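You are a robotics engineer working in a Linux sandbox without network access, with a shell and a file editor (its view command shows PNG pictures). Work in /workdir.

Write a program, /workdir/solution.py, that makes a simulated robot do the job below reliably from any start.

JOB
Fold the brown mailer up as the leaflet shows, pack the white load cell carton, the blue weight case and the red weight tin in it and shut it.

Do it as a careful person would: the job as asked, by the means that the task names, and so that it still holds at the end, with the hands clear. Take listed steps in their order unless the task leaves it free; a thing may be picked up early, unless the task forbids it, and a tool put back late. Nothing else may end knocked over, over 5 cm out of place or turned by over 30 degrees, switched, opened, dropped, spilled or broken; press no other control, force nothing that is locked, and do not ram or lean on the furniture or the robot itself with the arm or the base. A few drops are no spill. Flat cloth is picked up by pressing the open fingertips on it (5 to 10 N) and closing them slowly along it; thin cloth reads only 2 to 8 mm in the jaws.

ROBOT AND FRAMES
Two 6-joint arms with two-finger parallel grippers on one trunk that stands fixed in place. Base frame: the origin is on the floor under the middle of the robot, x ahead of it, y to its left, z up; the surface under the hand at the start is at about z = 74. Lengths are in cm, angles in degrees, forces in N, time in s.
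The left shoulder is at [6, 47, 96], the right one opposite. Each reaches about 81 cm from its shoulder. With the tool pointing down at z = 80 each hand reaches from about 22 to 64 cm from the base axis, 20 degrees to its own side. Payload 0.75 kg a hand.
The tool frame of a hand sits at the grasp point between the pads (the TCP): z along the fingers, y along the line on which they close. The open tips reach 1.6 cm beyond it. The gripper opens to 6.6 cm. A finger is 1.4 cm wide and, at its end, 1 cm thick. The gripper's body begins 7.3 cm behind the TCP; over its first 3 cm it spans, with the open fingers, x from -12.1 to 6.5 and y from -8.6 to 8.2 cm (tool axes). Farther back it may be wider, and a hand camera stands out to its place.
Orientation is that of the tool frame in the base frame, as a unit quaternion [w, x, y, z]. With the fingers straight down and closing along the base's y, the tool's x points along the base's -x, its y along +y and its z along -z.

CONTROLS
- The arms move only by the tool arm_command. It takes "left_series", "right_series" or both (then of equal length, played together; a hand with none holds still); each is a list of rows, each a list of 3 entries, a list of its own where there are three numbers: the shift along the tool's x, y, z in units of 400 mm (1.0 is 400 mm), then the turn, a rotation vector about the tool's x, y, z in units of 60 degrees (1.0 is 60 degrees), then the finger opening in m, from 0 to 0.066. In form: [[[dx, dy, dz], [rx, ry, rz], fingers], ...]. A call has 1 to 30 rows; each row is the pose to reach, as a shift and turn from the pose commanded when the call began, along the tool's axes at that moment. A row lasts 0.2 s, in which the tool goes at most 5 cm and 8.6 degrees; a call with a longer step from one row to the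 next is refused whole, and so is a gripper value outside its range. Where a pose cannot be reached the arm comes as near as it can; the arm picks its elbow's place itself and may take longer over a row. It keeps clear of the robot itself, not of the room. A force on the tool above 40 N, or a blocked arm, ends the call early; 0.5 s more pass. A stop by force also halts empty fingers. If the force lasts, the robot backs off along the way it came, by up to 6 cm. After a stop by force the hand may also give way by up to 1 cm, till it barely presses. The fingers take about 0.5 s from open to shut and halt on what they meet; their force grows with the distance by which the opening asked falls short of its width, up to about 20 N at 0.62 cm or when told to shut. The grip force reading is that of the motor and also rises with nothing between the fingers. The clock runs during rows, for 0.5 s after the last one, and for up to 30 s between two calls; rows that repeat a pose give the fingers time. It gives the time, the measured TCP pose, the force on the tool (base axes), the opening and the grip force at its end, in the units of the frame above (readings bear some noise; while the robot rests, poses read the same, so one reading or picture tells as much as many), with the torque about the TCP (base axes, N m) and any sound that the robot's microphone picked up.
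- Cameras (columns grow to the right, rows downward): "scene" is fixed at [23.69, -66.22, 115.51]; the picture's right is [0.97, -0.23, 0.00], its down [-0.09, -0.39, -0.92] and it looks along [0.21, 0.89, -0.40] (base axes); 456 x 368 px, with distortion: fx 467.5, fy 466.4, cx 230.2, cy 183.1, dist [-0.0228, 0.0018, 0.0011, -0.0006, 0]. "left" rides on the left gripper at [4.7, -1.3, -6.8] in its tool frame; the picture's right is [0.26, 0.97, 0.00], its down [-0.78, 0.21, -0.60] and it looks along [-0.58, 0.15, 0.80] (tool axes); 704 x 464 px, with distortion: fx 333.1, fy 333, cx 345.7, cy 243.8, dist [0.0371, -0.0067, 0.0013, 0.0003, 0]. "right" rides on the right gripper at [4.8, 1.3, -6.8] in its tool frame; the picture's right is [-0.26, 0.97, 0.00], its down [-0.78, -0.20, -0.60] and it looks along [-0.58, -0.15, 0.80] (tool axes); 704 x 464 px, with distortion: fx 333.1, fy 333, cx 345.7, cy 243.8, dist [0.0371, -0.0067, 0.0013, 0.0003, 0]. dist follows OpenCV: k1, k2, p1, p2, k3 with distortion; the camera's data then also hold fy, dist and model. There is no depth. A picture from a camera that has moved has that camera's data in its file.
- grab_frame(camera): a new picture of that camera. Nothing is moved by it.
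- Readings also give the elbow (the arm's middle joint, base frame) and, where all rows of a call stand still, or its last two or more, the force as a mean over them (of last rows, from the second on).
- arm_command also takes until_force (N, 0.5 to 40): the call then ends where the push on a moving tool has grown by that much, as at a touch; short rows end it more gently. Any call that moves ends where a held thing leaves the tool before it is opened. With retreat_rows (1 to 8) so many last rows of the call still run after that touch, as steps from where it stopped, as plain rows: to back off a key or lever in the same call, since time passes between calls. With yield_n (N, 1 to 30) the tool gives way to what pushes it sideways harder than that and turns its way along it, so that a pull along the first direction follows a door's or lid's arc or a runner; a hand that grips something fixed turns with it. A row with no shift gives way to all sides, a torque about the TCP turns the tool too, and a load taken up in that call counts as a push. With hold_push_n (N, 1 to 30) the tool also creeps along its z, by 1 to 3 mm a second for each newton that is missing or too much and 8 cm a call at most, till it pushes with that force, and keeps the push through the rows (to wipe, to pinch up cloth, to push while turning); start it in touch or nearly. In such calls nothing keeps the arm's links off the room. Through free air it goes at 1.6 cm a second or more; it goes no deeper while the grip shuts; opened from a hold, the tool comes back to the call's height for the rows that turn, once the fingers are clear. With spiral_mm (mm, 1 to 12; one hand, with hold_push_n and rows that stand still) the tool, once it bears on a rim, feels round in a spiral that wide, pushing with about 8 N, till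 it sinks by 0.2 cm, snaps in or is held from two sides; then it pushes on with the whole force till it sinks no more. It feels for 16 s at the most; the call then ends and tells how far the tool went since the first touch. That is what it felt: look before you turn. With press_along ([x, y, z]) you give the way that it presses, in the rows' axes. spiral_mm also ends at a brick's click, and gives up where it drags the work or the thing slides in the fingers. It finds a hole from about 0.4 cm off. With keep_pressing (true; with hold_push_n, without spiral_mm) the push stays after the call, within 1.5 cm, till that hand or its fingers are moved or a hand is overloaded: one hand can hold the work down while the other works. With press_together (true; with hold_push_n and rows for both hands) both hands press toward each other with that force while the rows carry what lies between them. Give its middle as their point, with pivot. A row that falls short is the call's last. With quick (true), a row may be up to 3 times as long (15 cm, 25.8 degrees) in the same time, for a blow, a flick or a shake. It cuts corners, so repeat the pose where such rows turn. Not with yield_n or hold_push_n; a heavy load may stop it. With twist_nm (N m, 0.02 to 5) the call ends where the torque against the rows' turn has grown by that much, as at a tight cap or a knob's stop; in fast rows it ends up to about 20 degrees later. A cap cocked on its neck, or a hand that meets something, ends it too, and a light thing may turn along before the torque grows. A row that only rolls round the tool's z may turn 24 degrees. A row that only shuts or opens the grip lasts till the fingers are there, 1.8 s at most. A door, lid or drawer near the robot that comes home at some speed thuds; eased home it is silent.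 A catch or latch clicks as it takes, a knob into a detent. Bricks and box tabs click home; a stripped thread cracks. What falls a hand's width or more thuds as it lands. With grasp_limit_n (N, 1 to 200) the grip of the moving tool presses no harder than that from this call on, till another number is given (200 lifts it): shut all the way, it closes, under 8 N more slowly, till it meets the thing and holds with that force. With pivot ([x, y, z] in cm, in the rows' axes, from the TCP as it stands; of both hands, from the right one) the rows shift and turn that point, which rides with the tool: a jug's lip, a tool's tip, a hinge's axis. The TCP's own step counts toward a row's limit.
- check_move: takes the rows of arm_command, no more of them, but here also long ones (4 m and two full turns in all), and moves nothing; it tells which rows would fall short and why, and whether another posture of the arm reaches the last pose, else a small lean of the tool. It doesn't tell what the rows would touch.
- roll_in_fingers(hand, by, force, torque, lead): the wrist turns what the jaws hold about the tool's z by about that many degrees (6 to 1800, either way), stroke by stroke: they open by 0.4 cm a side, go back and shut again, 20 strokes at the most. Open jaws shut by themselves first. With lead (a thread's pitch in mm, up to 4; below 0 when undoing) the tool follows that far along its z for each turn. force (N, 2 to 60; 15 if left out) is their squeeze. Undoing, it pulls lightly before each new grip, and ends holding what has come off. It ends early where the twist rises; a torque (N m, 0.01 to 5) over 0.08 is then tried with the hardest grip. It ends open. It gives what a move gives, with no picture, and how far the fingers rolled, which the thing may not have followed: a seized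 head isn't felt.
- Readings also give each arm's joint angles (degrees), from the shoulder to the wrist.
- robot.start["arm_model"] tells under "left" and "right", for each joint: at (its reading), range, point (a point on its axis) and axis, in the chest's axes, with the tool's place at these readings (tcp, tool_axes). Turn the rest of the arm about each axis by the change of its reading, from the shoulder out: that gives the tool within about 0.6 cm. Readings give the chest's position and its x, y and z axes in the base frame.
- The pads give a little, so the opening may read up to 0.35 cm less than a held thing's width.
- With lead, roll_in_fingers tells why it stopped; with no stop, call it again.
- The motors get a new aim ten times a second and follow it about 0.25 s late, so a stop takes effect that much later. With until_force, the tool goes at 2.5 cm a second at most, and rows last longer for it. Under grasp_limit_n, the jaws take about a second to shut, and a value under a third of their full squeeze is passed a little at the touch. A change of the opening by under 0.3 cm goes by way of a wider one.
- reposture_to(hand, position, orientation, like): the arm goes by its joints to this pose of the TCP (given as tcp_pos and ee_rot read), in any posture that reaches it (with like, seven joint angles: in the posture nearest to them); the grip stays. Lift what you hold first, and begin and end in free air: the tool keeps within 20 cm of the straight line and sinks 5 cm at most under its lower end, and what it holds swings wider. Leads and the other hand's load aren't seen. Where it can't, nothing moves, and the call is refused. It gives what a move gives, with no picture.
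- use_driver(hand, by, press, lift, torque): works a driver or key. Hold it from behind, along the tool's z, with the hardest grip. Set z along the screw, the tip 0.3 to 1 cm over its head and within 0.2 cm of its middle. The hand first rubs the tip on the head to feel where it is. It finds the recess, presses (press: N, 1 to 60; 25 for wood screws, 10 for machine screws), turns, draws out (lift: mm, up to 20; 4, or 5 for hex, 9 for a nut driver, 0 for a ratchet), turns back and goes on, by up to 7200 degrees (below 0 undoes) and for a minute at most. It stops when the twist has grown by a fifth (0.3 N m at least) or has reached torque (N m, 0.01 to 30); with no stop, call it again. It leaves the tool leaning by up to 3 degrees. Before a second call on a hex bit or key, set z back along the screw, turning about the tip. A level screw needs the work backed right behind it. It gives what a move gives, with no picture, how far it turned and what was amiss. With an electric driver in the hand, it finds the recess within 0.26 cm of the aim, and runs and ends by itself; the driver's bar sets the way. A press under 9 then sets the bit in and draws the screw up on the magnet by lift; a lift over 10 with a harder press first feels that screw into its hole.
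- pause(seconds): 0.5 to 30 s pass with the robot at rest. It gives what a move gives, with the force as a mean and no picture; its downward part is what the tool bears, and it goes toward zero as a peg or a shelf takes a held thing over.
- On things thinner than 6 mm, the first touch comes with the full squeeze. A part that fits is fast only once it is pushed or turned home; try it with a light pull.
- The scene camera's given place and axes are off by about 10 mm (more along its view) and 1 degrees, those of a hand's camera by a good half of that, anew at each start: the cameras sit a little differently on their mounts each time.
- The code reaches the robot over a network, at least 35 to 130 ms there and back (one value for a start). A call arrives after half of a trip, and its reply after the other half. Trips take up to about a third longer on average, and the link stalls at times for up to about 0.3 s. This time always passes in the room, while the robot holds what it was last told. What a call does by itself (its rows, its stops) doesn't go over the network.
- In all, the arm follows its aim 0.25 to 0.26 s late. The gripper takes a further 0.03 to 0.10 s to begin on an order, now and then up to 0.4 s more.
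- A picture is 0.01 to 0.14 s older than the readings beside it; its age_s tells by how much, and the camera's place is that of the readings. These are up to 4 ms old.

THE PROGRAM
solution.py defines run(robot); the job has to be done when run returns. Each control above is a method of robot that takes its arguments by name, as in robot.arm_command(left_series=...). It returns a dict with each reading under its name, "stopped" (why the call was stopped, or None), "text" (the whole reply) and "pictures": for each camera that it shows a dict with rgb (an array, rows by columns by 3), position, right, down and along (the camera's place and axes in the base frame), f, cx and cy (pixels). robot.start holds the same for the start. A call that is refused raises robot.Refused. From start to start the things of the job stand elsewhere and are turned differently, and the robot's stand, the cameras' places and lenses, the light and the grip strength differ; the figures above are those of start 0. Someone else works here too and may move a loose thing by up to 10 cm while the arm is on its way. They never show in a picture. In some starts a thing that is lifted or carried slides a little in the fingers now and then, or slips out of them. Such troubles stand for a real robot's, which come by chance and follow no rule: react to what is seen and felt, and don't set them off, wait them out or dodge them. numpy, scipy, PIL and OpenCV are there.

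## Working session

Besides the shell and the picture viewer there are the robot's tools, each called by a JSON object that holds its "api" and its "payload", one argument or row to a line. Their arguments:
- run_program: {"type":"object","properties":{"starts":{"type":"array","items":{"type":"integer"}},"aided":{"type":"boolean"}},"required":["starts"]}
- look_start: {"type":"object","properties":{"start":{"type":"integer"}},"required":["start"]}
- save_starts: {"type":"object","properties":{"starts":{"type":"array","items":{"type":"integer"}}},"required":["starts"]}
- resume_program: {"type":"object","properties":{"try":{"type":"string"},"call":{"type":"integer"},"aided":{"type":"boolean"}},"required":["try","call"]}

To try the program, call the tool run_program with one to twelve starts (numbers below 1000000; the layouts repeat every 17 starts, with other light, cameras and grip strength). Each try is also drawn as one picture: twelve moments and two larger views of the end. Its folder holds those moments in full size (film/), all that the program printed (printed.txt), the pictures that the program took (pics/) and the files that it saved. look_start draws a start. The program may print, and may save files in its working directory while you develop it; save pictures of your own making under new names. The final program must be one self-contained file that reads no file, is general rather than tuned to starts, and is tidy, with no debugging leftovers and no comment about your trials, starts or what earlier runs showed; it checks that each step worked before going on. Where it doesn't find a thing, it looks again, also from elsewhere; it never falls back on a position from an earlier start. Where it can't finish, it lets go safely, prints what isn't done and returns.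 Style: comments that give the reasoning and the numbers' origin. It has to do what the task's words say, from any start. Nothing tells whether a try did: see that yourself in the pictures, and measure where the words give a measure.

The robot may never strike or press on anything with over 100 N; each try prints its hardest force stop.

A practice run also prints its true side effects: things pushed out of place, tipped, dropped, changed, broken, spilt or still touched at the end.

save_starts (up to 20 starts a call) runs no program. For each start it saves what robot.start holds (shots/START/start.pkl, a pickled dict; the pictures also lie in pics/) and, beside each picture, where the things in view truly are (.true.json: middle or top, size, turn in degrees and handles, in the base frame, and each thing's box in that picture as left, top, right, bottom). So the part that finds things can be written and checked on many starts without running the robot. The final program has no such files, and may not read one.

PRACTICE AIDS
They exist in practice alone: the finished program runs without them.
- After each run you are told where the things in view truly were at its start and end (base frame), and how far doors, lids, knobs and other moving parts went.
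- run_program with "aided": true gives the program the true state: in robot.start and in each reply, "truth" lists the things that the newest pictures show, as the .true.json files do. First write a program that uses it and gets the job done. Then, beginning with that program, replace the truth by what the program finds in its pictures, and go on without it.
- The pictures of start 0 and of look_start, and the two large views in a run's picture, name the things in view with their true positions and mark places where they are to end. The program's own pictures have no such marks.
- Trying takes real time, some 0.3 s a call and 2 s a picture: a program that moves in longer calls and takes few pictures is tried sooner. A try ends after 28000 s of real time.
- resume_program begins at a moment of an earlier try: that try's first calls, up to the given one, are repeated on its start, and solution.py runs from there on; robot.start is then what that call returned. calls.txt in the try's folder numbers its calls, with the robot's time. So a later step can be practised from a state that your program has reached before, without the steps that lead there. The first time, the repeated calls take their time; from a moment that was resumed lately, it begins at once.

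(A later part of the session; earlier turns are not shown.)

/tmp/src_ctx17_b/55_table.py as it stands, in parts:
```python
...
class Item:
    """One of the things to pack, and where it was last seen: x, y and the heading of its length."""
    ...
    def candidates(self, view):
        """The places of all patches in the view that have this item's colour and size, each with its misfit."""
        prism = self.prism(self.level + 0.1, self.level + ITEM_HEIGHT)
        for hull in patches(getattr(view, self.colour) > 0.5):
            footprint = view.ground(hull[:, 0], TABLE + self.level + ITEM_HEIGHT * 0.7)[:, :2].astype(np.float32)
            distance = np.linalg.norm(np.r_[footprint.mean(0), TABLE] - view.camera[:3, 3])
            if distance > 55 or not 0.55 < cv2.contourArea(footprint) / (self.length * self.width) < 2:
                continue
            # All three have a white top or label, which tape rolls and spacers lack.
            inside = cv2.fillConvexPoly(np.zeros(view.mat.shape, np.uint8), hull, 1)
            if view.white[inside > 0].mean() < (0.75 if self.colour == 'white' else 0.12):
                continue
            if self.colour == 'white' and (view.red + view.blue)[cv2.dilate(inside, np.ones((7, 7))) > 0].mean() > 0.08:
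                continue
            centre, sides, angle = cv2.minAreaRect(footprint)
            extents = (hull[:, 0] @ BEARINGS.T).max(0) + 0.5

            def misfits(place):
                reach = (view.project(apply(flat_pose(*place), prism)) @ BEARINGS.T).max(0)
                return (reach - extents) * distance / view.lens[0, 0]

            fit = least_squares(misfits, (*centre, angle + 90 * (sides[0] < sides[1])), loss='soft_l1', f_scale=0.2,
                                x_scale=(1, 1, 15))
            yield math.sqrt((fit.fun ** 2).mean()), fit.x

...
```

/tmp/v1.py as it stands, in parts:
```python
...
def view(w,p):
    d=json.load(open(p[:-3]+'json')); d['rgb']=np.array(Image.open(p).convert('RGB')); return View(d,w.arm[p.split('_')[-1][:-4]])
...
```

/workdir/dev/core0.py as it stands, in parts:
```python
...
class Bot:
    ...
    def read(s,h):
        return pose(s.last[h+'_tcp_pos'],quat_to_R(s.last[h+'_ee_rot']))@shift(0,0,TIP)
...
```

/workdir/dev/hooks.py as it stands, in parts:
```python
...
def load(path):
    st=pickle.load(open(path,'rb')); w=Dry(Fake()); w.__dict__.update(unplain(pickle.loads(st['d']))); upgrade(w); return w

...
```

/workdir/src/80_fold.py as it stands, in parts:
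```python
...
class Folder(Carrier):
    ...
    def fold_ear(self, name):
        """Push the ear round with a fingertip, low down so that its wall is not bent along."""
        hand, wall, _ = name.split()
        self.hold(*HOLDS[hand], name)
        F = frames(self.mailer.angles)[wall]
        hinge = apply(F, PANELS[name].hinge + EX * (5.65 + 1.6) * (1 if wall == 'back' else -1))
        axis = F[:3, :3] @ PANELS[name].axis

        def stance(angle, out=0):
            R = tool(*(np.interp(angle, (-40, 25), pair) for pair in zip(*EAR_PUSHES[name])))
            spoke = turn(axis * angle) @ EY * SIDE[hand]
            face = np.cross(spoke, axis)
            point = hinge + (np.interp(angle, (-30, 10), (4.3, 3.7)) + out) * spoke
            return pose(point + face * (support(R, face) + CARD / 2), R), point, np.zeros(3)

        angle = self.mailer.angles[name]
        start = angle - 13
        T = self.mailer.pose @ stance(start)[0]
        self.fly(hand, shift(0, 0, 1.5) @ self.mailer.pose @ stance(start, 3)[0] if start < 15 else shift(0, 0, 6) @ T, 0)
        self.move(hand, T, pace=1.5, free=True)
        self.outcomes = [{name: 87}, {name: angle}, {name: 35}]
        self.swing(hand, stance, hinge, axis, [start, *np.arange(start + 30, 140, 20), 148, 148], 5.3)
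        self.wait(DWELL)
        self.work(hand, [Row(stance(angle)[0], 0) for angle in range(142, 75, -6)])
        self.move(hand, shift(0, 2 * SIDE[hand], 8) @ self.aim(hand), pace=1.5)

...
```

View /tmp/a.png

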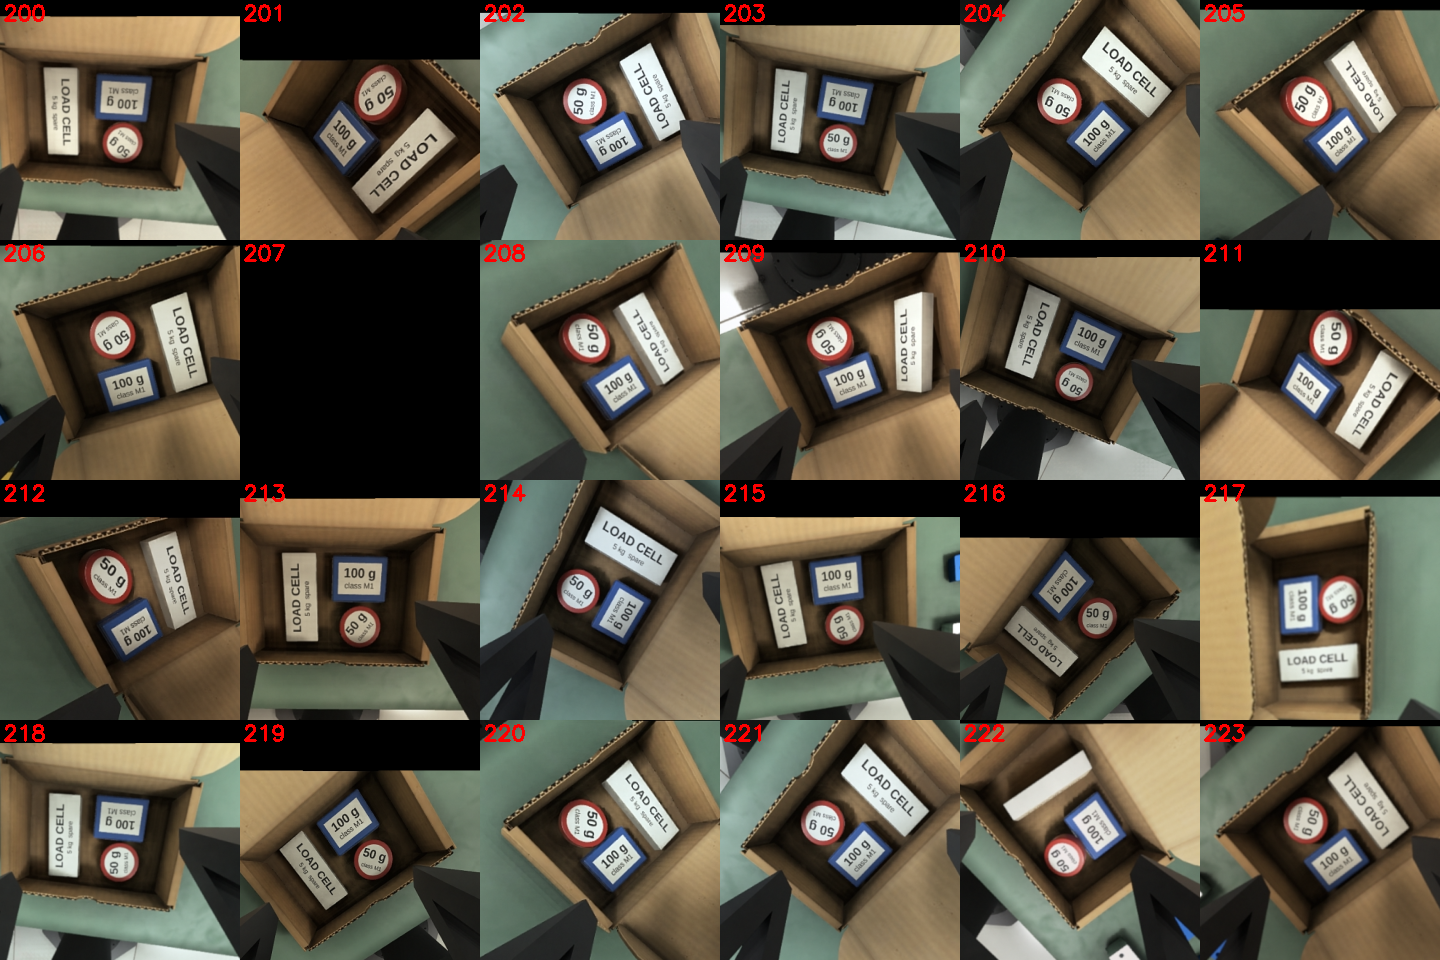

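```bash
cd /workdir; grep -n "def drag" -A32 src/*.py | cut -d- -f3- | cut -c1-130; grep -n "def move" -A75 src/20_arm.py | cut -c1-130; cat dev/b.sh dev/ed.py dev/off.py /tmp/v1.py; cat dev/sl.sh
```

```text
src/80_fold.py:401:    def drag(self, place):
        """Move the box by one of its finished walls, with a pinch that keeps the hand clear of the lid."""
        hand = 'right' if self.mailer.place[1] < 10 else 'left'
        self.release(*HANDS)
        self.stand_by(OTHER[hand])
        grips = [pose((x, 8.5 * SIDE[hand], 2.5), tool(yaw, lean, 180))
                 for x, lean in ((-1, 10), (-1.5, 18), (-2, 26)) for yaw in (0, 180)]
        grip = self.roomiest(hand, grips, [(lambda grip: self.mailer.pose @ shift(0, 0, 6) @ grip, 3, None),
                                           (lambda grip: self.mailer.pose @ shift(0, 0, 3) @ grip, 3, None)])
        self.pinch_wall(hand, grip)
        self.move(hand, flat_pose(*place) @ grip, pace=0.8, rest=1)
        self.mailer.place = place.copy()
        self.jaws(hand, 2.5)
        self.rise(hand, 7)
219:    def move(self, hand, *poses, grip=None, pace=2.0, rest=0, load=None, free=False):
220-        return self.play({hand: self.line(hand, poses, grip, pace, rest, load)}, free)
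221-
222-    def jaws(self, hand, grip):
223-        return self.move(hand, self.aim(hand), grip=grip, rest=3)
#!/bin/bash
# usage: b.sh [ckpt.pkl ...] < script      (dev build: src + hooks + script)
cd /workdir
{ cat src/[0-9]*.py; echo "STATES=["; for f in "$@"; do echo "'$(base64 -w0 $f)',"; done; echo "]"; cat dev/hooks.py; cat; } > solution.py
python -c "import ast;ast.parse(open('solution.py').read())"
for f in "$@"; do python -c "import pickle,numpy;print('$f resume at',pickle.load(open('$f','rb'))['n'])"; done
true
def sub(f,a,b):
    f='/workdir/'+f; s=open(f).read(); assert s.count(a)==1,(f,s.count(a),a); open(f,'w').write(s.replace(a,b))
def between(f,a,b,new):
    f='/workdir/'+f; s=open(f).read(); i=s.index(a); j=s.index(b,i) if b else len(s); open(f,'w').write(s[:i]+new+s[j:])
import glob,pickle,time
exec(''.join(open(f).read() for f in sorted(glob.glob('/workdir/src/[0-9]*.py')))); STATES=[]; exec(open('/workdir/dev/hooks.py').read())
Item.covers_mat=lambda s,v: True
class Fake:
    Refused=ValueError
    def __init__(s): s.start=pickle.load(open('/workdir/shots/4/start.pkl','rb')); s.t=0; s.n=0
    def arm_command(s,**k):
        s.n+=1; s.t+=.5+.2*max(len(v) for v in k.values()); return {**s.start,'text':'','stopped':None,'time_s':s.t}
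    def pause(s,seconds): s.t+=seconds; return {**s.start,'time_s':s.t}
    def reposture_to(s,**k): return s.start
class Dry(Job):
    "kinematics only: everything works as planned"
    closed=0.3
    def joints(s,h): return s.arm[h].q
    def tip(s,h): return s.aim(h)
    def width(s,h): return s.arm[h].grip or s.closed
    def holds(s,h,g): return True
    def touch(s,h,T,f): return _touch(s,h,T,f)
    def pinch_wall(s,*a):
        s.closed=1; T=super().pinch_wall(*a); return T
    def release(s,*h): super().release(*h)
    def look(s,*n):
        s.mailer.angles.update(s.outcomes[0]); s.outcomes=[{}]
        s.best_view([OTHER[s.held.hand]] if s.held else HANDS,np.r_[1,1,3,[12 if k in n else 1 for k in CREASES]],np.r_[.2,.2,.8,np.full(16,4.)])
    def picture(s,h): return None
    def spot(s,i,v): return True
    def find(s,i): pass
    def fly(s,h,T,grip=None,*a,**k):
        g=s.arm[h].grip if grip is None else grip; c=s.space(h,g).clearance(s.arm[h].joints(T))[0]
        if c<1.0: print('     tight fly',h,round(c,1),traceback.extract_stack()[-2].name)
        return super().fly(h,T,grip,*a,**k)
    def play(s,series,free=False):
        for h,rows in series.items():
            m=joint_margin(s.arm[h].joints(np.array([r.pose for r in rows]))).min()
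            if m<2: print('     margin',h,round(m,1),[f.name for f in traceback.extract_stack()[-4:-1]])
        return super().play(series,free)
    def roomiest(s,hand,options,stages):
        room=np.min([s.space(hand,g,c).clearance(s.arm[hand].joints(np.array([p(o) for o in options])),('table','things')) for p,g,c in stages],0); print('     room',hand,room.round(1))
        return super().roomiest(hand,options,stages)
def offline(place,items=(),**ang):
    w=Dry(Fake()); w.mailer=Mailer(place); LONG={v:k for k,v in SHORT.items()}; w.mailer.angles.update({LONG[k]:v for k,v in ang.items()})
    w.lens=np.array([[333,0,345.7],[0,333,243.8],[0,0,1]]); w.size=(704,464); w.table.solid[:]=False; w.table.mat[2:]=True; w.table.solid[:2,7:34,:35]=True
    for it,p in zip(w.items,items): it.place=vec(*p)
    for h in HANDS: w.arm[h].q=solve(h,STAND_BY[h]); w.arm[h].command=STAND_BY[h]
    return w
BOX=dict(front=84,back=84,**{s+k:90 for s in 'LR' for k in('outer','top','inner','fear','bear')})
exec(open('/workdir/dev/off.py').read())
import json,glob
from PIL import Image
def view(w,p):
    d=json.load(open(p[:-3]+'json')); d['rgb']=np.array(Image.open(p).convert('RGB')); return View(d,w.arm[p.split('_')[-1][:-4]])
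if __name__=='__main__':
  w=load('/workdir/runs/091_start172/ck_survey.pkl'); it=w.items[0]
  for p in sorted(glob.glob('/workdir/runs/091_start172/pics/*.png'))[22:]:
    v=view(w,p); uv=v.project(vec(63.5,7.1,TABLE+1))
    if (uv>20).all() and (uv<(680,440)).all():
        print(p[-13:],uv.round(),round(np.linalg.norm(v.camera[:3,3]-(63.5,7,74))),[(round(m,2),x.round(1)) for m,x in it.candidates(v)])
        if '081' in p:
            u,vv=uv.astype(int); cv2.imwrite('/tmp/b.png',cv2.resize((v.white[vv-70:vv+70,u-70:u+70]*255).astype(np.uint8),None,fx=3,fy=3,interpolation=0))
#!/bin/bash
python3 - "$1" <<'P'
import sys,re
for l in open([p for p in ('/workdir/runs/'+sys.argv[1]+'/'+n for n in ('log.txt','printed.txt')) if __import__('os').path.exists(p)][0]):
    l=re.sub(r' +',' ',l.rstrip())
    m=re.search(r'\w ([rl]) \[',l)
    if m and 'dM' in l:
        h=m.group(1).upper(); head,tail=l.rsplit('] ',1)
        l=head.replace('[ ','[')+'] '+' '.join(t[1:].replace('outer','o').replace('inner','i').replace('top','t') for t in sorted(tail.split()[1:],key=lambda t:'otifb'.find(t[1])) if t[0]==h and '=' in t)
    print(l[:150])
P
```

```bash
cd /workdir; grep -n "class View" -A62 src/50_vision.py | cut -c1-130; ls dev; cat dev/tail.py 2>/dev/null | head -120; ls runs/095_start205
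```

```text
67:class View(Eye):
68-    """A hand camera's picture, freed of distortion and colour cast and sorted into colours.
69-
70-    The log ratio of red to blue is 0.4 to 0.9 on the card and under 0.2 on the mat, the robot and white things.
71-    """
72-
73-    def __init__(self, picture, arm):
74-        lens = np.array([[picture['f'], 0, picture['cx']], [0, picture['fy'], picture['cy']], [0, 0, 1]])
75-        rgb = cv2.undistort(picture['rgb'], lens, np.asarray(picture['dist'], float))
76-        axes = Rotation.from_matrix(np.c_[picture['right'], picture['down'], picture['along']]).as_matrix()
77-        self.hand, self.grip = arm.hand, arm.grip
78-        self.q = solve(arm.hand, pose(picture['position'], axes) @ inv(MOUNT[arm.hand]))
79-        super().__init__(lens, rgb.shape[1::-1], arm.place(self.q) @ arm.mount)
80-        rgb = cv2.GaussianBlur(rgb.astype(np.float32), (0, 0), 0.8) + 4
81-        if arm.gains is None:
82-            arm.gains = white_balance(rgb)
83-        rgb = np.minimum(rgb * arm.gains, 259 * arm.gains.min())  # overexposed white has to stay white
84-        self.light, (warm, green) = rgb[..., 1], hues(rgb)
85-        red, blue = warm / 2 - green, -warm / 2 - green  # each against green
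86-        self.card = ramp(warm, 0.14, 0.42) * (red > 0.17 * warm - 0.1 * (warm < 0.42)) * (red < 0.72 * warm)
87-        self.card *= self.light > 12
88-        self.mat = ((green > 0.094) & (abs(warm) < 0.2) & (red < -0.05)).astype(np.float32)
89-        self.red = ramp(red, 0.3, 0.6) * (red > 0.72 * warm)
90-        self.blue = ramp(-warm, 0.35, 0.7) * (blue > 0.15)
91-        lit_mat = (self.mat > 0) & (self.light > 50)
92-        mat_light = np.median(self.light[lit_mat]) if lit_mat.mean() > 0.02 else 110
93-        grey = (1 - self.mat) * (abs(warm) < 0.22) * (abs(green) < 0.2)
94-        self.white = (grey * ramp(self.light / mat_light, 0.6, 0.8)).astype(np.float32)
95-        self.dark = np.maximum(grey - self.white, self.light <= 12).astype(np.float32)  # the robot, mostly
96-        # Evidence for the mailer's silhouette; the robot may hide anything, so it counts neither way.
97-        self.evidence = self.card - self.mat - self.white
98-        self.coarse = cv2.resize(self.evidence, (self.size[0] // 2, self.size[1] // 2), interpolation=cv2.INTER_AREA)
99-
100-    def level(self, image, low, high, step, z=TABLE):
101-        """The image as a map of the level z, indexed by x and y from low to high."""
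102-        x, y = np.meshgrid(*[np.arange(a, b, step) for a, b in zip(low, high)], indexing='ij')
103-        points = np.stack([x, y, np.full(x.shape, z)], -1)
104-        ahead = unit(points - self.camera[:3, 3]) @ self.camera[:3, 2] > 0.3
105-        return (sample(image, self.project(points)) * ahead).astype(np.float32)
106-
107-    def crossings(self, inside, uv, normals, radius, hiding):
108-        """How far along each normal the inside class ends, and whether it ends there in plain sight."""
109-        offsets = np.arange(-radius - 3, radius + 4.0)
110-        places = uv[:, None] + normals[:, None] * offsets[:, None]
111-        profile, hidden = sample(inside, places), 1 - sample(1 - hiding, places)
112-        n = len(offsets) - 7
113-        before, after = profile[:, 3:3 + n], profile[:, 4:4 + n]
114-        ends = ((before >= 0.5) & (after < 0.5) & (profile[:, :n] + profile[:, 1:n + 1] > 1.1)
115-                & (profile[:, 6:6 + n] + profile[:, 7:] < 0.7) & (hidden[:, 6:6 + n] + hidden[:, 7:] < 0.8))
116-        found = offsets[3:3 + n] + (before - 0.5) / np.maximum(before - after, 1e-6)
117-        nearest = np.where(ends, abs(found), np.inf).argmin(1)
118-        rows = np.arange(len(uv))
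119-        return np.where(ends.any(1), found[rows, nearest], 0), ends.any(1)
120-
121-    def finger_crossings(self, uv, normals, radius):
122-        """Likewise for the steepest rise from a dark finger to a lighter background."""
123-        offsets = np.arange(-radius - 3, radius + 3.1, 0.5)
124-        profile = sample(self.light, uv[:, None] + normals[:, None] * offsets[:, None])
125-        inner, outer = profile[:, :-12], profile[:, 12:]
126-        rise = np.log((profile[:, 8:-4] + 1) / (profile[:, 4:-8] + 1)) * ((inner < 70) & (outer > inner + 30))
127-        found = offsets[6:-6][(rise * (1 - 0.2 * abs(offsets[6:-6]) / radius)).argmax(1)]
128-        steepness, middles = np.maximum(np.diff(profile), 0) ** 2 + 1e-9, offsets[1:] - 0.25
129-        for _ in range(2):
b.sh
base.py
cal4.pkl
cal_004_start4.pkl
cal_045_start10.pkl
cal_045_start14.pkl
cal_045_start3.pkl
carve.py
clr.py
collect.py
contents.py
core0.py
core1.py
cr.py
ed.py
ends.py
exp1.py
exp2.py
exp_common.py
fing.py
fing2.py
fit4.pkl
flat0.py
geo.py
hooks.py
kitc.py
lag.py
lay.py
lay17.py
lg.sh
lid2.py
lid3.py
lidtest.py
m.py
maps.py
mk.sh
mont.py
off.py
old_60_job.py
rect.py
selfc.py
sl.sh
steps.py
sw.py
t1.py
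t2.py
t3.py
t4.py
t5.py
t6.py
t7.py
t8.py
t9.py
tmp.pkl
top.py
tv.py
vt.py
calls.txt
ck_back_wall.pkl
ck_close.pkl
ck_ears.pkl
ck_front_wall.pkl
ck_lid_flaps.pkl
ck_make_room.pkl
ck_pack_all.pkl
ck_place_blank.pkl
ck_place_box.pkl
ck_regauge.pkl
ck_sides.pkl
ck_survey.pkl
ck_wings.pkl
film
film.png
log.txt
map.png
pics
printed.txt
solution.py
```

```bash
cd /workdir; cat dev/hooks.py | cut -c1-170; cat > /tmp/fp.py <<'E'
exec(open('/tmp/v1.py').read().split("if __name__")[0])
import inspect,sys
src=open('/workdir/src/55_table.py').read().replace("else 0.12)","else -1)").replace("yield math.sqrt((fit.fun ** 2).mean()), fit.x","yield math.sqrt((fit.fun ** 2).mean()), fit.x, view.white[inside>0].mean(), getattr(view,self.colour)[inside>0].mean()")
ns=dict(globals()); exec(src,ns); Item.candidates=ns['Item'].candidates
for s in (200,203,206,209):
  w=load(f'/workdir/runs/095_start{s}/ck_regauge.pkl')
  tp={1:[],2:[]}
  for p in sorted(glob.glob(f'/workdir/runs/095_start{s}/pics/*.png'))[3:]:
    if 'scene' in p: continue
    v=view(w,p)
    for k in (1,2):
      for m,x,wh,c in w.items[k].candidates(v):
        if m<0.36 and x[0]<67:
          if wh<0.12 or m>0.3: print(s,p[-13:],k,round(m,2),x.round(1),round(wh,2),round(c,2))
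          else: tp[k].append((m,wh,c))
  for k in tp: print(s,k,len(tp[k]),np.percentile(tp[k],(0,10,50,90),0).round(2).T.tolist(), np.percentile(np.array(tp[k])[:,1:].sum(1),(0,10,50)).round(2))
E
timeout 500 python /tmp/fp.py 2>&1 | cut -c1-200 | awk '{k=$1" "$3" "int($5+0)} {print}' | head -90
```

```text
# ======================= DEV HOOKS
import pickle,base64,time,traceback
np.set_printoptions(suppress=True,linewidth=170,precision=2)
CAL={'left':([0.48,-0.1,-0.64-0.25,-1.23,2.44,-0.71],[-0.21,0.14,-0.29,0.53,-0.11,-0.08-0.2]),'right':([0.54,0.63,-0.71-0.12,-1.22,-1.33,1.99],[0.46,-0.11,-0.46,-0.54,0.1
NAMES={'front wall':'front','back wall':'back','lid':'lid','tuck flap':'tuck'}
for _s in HANDS: NAMES.update({_s+' '+a:_s+' '+b for a,b in(('front ear','front ear'),('back ear','back ear'),('outer wall','outer'),('wall top','top'),('inner wall','inn
SHORT={k:(k if ' ' not in k else k[0].upper()+k.split(' ',1)[1].replace('front ','f').replace('back ','b')) for k in CREASES}
class Spy:
    def __init__(s,r,n=0): s.r=r; s.n=n; s.start=r.start; s.Refused=r.Refused; s.ang={}; s.things={}; s.place=None; s.tilt=0; s.seen=set(); s.upd(r.start); s.pics=0; s.pt
    def upd(s,r):
        s.seen=set()
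        for t in r.get('truth') or []:
            s.things[t['name']]=t
            if t['name']=='brown mailer': s.place=vec(*t['centre'][:2],wrap(t['yaw']+90)); s.tilt=t['tilt']
            elif 'now' in t and t['name'][13:] in NAMES: s.ang[NAMES[t['name'][13:]]]=t['now']; s.seen.add(NAMES[t['name'][13:]])
    def __getattr__(s,k):
        def f(**kw):
            s.n+=1; s.pics+=k=='grab_frame'; t=time.time(); r=getattr(s.r,k)(**kw); s.upd(r); s.pt+=(time.time()-t)*(k=='grab_frame')
            extra=[l for l in r['text'].split('\n') if l.strip() and not l.startswith(('time_s','left_','right_','chest','left joints','right joints','picture','taken','s
            if extra: print('   !!',s.n,[e.replace('stopped in ','').replace('the force on the tool passed its limit','FORCE').replace('the held thing left the tool','lef
            return r
        return f
def say(w,label,h,keys=''):
    r=w.reply; s=w.robot; M=w.mailer.pose
    print(f"{r['time_s']:4.0f} {label:8s}",h[0],(inv(M)@w.tip(h))[:3,3].round(1),'e',(M[:3,:3].T@(w.tip(h)-w.aim(h))[:3,3]).round(1),'F',np.round(r[h+'_force']).astype(in
def sync(w):
    w.robot.grab_frame(camera='scene'); w.mailer.place=w.robot.place.copy(); w.mailer.angles.update(w.robot.ang)
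def ckpt(w,name):
    d={k:v for k,v in w.__dict__.items() if k not in('robot','reply')}
    pickle.dump(dict(n=w.robot.n,ang=w.robot.ang,d=pickle.dumps(plain(d))),open(f'ck_{name}.pkl','wb')); print('CKPT',name,w.robot.n,'t',round(w.reply['time_s']),'pics',w
def plain(o):
    if isinstance(o,dict): return {k:plain(v) for k,v in o.items()}
    if isinstance(o,list): return [plain(v) for v in o]
    if type(o).__name__ in('Sighting','Hold'): return ('#',type(o).__name__,tuple(o))
    if type(o).__name__ in('Arm','Mailer','Item','Table'): return ('@',type(o).__name__,plain(o.__dict__))
    return o
def unplain(o):
    if isinstance(o,dict): return {k:unplain(v) for k,v in o.items()}
    if isinstance(o,list): return [unplain(v) for v in o]
    if isinstance(o,tuple) and len(o)==3 and isinstance(o[0],str):
        if o[0]=='#': return globals()[o[1]](*o[2])
        if o[0]=='@': x=object.__new__(globals()[o[1]]); x.__dict__.update(unplain(o[2])); return x
    return o
def resume(cls,robot):
    if not STATES or robot.start['time_s']<1: return cls(Spy(robot))
    st=min((pickle.loads(base64.b64decode(x)) for x in STATES),key=lambda st:sum(abs(unplain(pickle.loads(st['d']))['arm'][h].q-Hands(robot).joints(h)).sum() for h in HAN
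def upgrade(w):
    w.__dict__.setdefault('relayed',[]); w.__dict__.setdefault('rolled',None)
    if w.table.mat.shape!=Table().mat.shape:
        t=Table(); n=w.table.mat.shape[1]; t.mat[:,:n]=w.table.mat; t.solid[:,:,:n]=w.table.solid; w.table=t
    for a in w.arm.values(): a.__dict__.setdefault('gains',None)
    for i in w.items: i.packed_by=i.length if i.length<6 else i.width
def items_line(w):
    out=[]
    for it in w.items:
        t=w.robot.things.get(it.name)
        out.append(f"{it.colour} {None if it.place is None else np.round(it.place,1)}"+('' if t is None or it.place is None else f" err{np.round(it.place[:2]-t['centre'][
    return ' '.join(out)
_look,_recognise,_touch=Worker.look,recognise,Worker.touch
SHARES=[]; DOUBT=[]
def recognise(m,v,g,s):
    d,sh=_recognise(m,v,g,s); SHARES.append(round(sh,2)); DOUBT[:]=[d]; return d,sh
def look(w,*names):
    SHARES.clear(); moved=set(names)|{k for o in w.outcomes for k in o}; v=_look(w,*names); s=w.robot; m=w.mailer
    bad=[k for k in CREASES if k in moved or (k in s.seen and abs(s.ang[k]-m.angles[k])>6)]
    print(f"  {w.reply['time_s']:4.0f} #{s.n} look",''.join(x.hand[0] for x in v),[float(x) for x in SHARES],DOUBT[0][:3].round(1),m.place.round(1),'' if s.place is None 
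def touch(w,h,T,f):
    R=_touch(w,h,T,f); print(f"   touch {h[0]} rise {R[2,3]-T[2,3]:.2f} e",(w.tip(h)-R)[:3,3].round(1),'Fz',round(w.reply[h+'_force'][2])); return R
Worker.look,Worker.touch=look,touch
def draw_table(w,name='map.png'):
    t=w.table; h=np.logical_and.accumulate(t.solid).sum(0); im=np.dstack([h*50,h*50+t.mat*60,h*50]).clip(0,255).astype(np.uint8); im=cv2.resize(im,None,fx=6,fy=6,interpol
    for P,c in [(w.mailer.points(),(60,140,220))]+[(i.points(),(0,0,255)) for i in w.items if i.place is not None]:
        for p in P: cv2.circle(im,(int((p[1]-t.LOW[1]+.5)*6),int((p[0]-t.LOW[0]+.5)*6)),1,c,-1)
    cv2.line(im,(0,int((t.edge-20)*6)),(2000,int((t.edge-20)*6)),(255,0,0)); cv2.imwrite(name,im[::-1,::-1])
STAGES='survey make_room place_blank regauge back_wall front_wall ears sides place_box pack_all lid_flaps wings close'.split()
_carry=Job.carry
def carry(w,item,hand,grip,target):
    print(f'   carry {item.colour} {hand} lean {grip.lean} skew {grip.skew} w {grip.width}',item.place.round(1),'->',target[:2,3].round(1),round(heading_of(target))); _ca
Job.carry=carry
_find=Job.find
def find(w,item): _find(w,item); print('   found',items_line(w).split(item.colour)[1][:44])
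Job.find=find
def stages(robot,first='survey',last='close',prep=None):
    w=resume(Job,robot); t=time.time()
    if prep: prep(w)
    try:
        for name in STAGES[STAGES.index(first):STAGES.index(last)+1]:
            getattr(w,name)()
            if name=='survey': print('mailer',w.mailer.place.round(2),len(w.sightings),len(w.rests),'edge',w.table.edge,items_line(w)); draw_table(w)
            ckpt(w,name)
    except Exception: print(traceback.format_exc()[-900:])
    print('real',round(time.time()-t),'pic time',round(w.robot.pt)); return w

def trace(method,keys,shot='scene'):
    "print the state after every play() inside that method"
    f=getattr(Job,method)
    def g(w,*a,**k):
        def play(series,free=False):
            names=[x.name for x in traceback.extract_stack()]
            try: return Hands.play(w,series,free)
            finally:
                if 'fly' not in names and 'touch' not in names:
                    h=list(series)[0]; say(w,[n for n in names[:-1] if n not in('work','move','jaws','rise')][-1][:6],h,keys)
        def look(*n):
            v=Worker.look(w,*n); w.robot.grab_frame(camera=shot); return v
        w.play=play; w.look=look; w.robot.grab_frame(camera=shot)
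        try: return f(w,*a,**k)
        finally: del w.play,w.look
    setattr(Job,method,g)
def load(path):
    st=pickle.load(open(path,'rb')); w=Dry(Fake()); w.__dict__.update(unplain(pickle.loads(st['d']))); upgrade(w); return w

def quiet(f):
    "run(robot) with its prints in log.txt"
    def run(robot):
        import sys; out=sys.stdout; sys.stdout=open('log.txt','w',buffering=1)
        try: f(robot)
        except Exception: print(traceback.format_exc()[-700:])
        sys.stdout=out; print(open('log.txt').read()[-60:])
    return run

def whole(robot):
    "the real run() with checkpoints after each stage"
    w=Job(Spy(robot)); t=time.time()
    try:
        for name in STAGES:
            getattr(w,'begin' if name=='survey' else name)()
            if name=='survey': print('mailer',w.mailer.place.round(2),len(w.sightings),len(w.rests),'edge',w.table.edge,items_line(w)); draw_table(w)
            ckpt(w,name)
        print('ALL DONE')
    except GiveUp as e: print('GIVEUP',e); w.give_up()
    except Exception: print(traceback.format_exc()[-700:])
    print('real',round(time.time()-t))
200 165_right.png 2 0.34 [ 45.8 -21.7  73.3] 0.31 0.61
200 167_right.png 2 0.31 [ 45.8 -21.7 -14.5] 0.47 0.43
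200 553_right.png 1 0.35 [36.7 -3.9 92.1] 0.62 0.24
200 /624_left.png 2 0.32 [34.  -1.2 91.8] 0.46 0.26
200 1 37 [[0.05, 0.07, 0.1, 0.26], [0.38, 0.48, 0.52, 0.6], [0.18, 0.24, 0.36, 0.45]] [0.78 0.82 0.88]
200 2 64 [[0.04, 0.07, 0.1, 0.14], [0.37, 0.44, 0.52, 0.54], [0.27, 0.31, 0.39, 0.47]] [0.74 0.85 0.91]
203 526_right.png 1 0.31 [ 31.8 -20.1 178. ] 0.49 0.37
203 533_right.png 1 0.32 [ 31.5 -20.5 176.7] 0.58 0.31
203 551_right.png 1 0.35 [36.3 -2.7 86.1] 0.59 0.29
203 568_right.png 1 0.34 [36.5 -3.2 92.5] 0.58 0.29
203 1 41 [[0.05, 0.08, 0.14, 0.25], [0.41, 0.47, 0.53, 0.59], [0.2, 0.25, 0.32, 0.42]] [0.77 0.83 0.86]
203 2 56 [[0.06, 0.07, 0.11, 0.18], [0.35, 0.42, 0.5, 0.52], [0.3, 0.36, 0.38, 0.48]] [0.78 0.86 0.89]
206 054_right.png 2 0.33 [ 43.5  -1.4 174. ] 0.45 0.45
206 /556_left.png 1 0.35 [ 30.9  56.3 122. ] 0.22 0.65
206 /668_left.png 1 0.32 [38.1  0.9 96.1] 0.6 0.25
206 1 38 [[0.04, 0.05, 0.1, 0.23], [0.44, 0.44, 0.5, 0.58], [0.26, 0.3, 0.39, 0.49]] [0.8  0.85 0.9 ]
206 2 44 [[0.06, 0.07, 0.09, 0.21], [0.36, 0.41, 0.52, 0.56], [0.24, 0.34, 0.41, 0.5]] [0.78 0.87 0.92]
209 /316_left.png 1 0.3 [58.  37.2 29.1] 0.49 0.4
209 568_right.png 1 0.35 [35.9 -2.7 90.6] 0.58 0.3
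209 587_right.png 1 0.36 [36.1 -2.7 88.4] 0.59 0.29
209 615_right.png 1 0.34 [36.4 -2.6 87.9] 0.6 0.27
209 /628_left.png 1 0.34 [36.6 -3.1 94. ] 0.57 0.22
209 1 64 [[0.03, 0.05, 0.12, 0.2], [0.37, 0.42, 0.49, 0.58], [0.23, 0.29, 0.4, 0.49]] [0.79 0.85 0.88]
209 2 50 [[0.06, 0.07, 0.1, 0.18], [0.2, 0.34, 0.48, 0.55], [0.32, 0.35, 0.43, 0.61]] [0.87 0.89 0.91]
```

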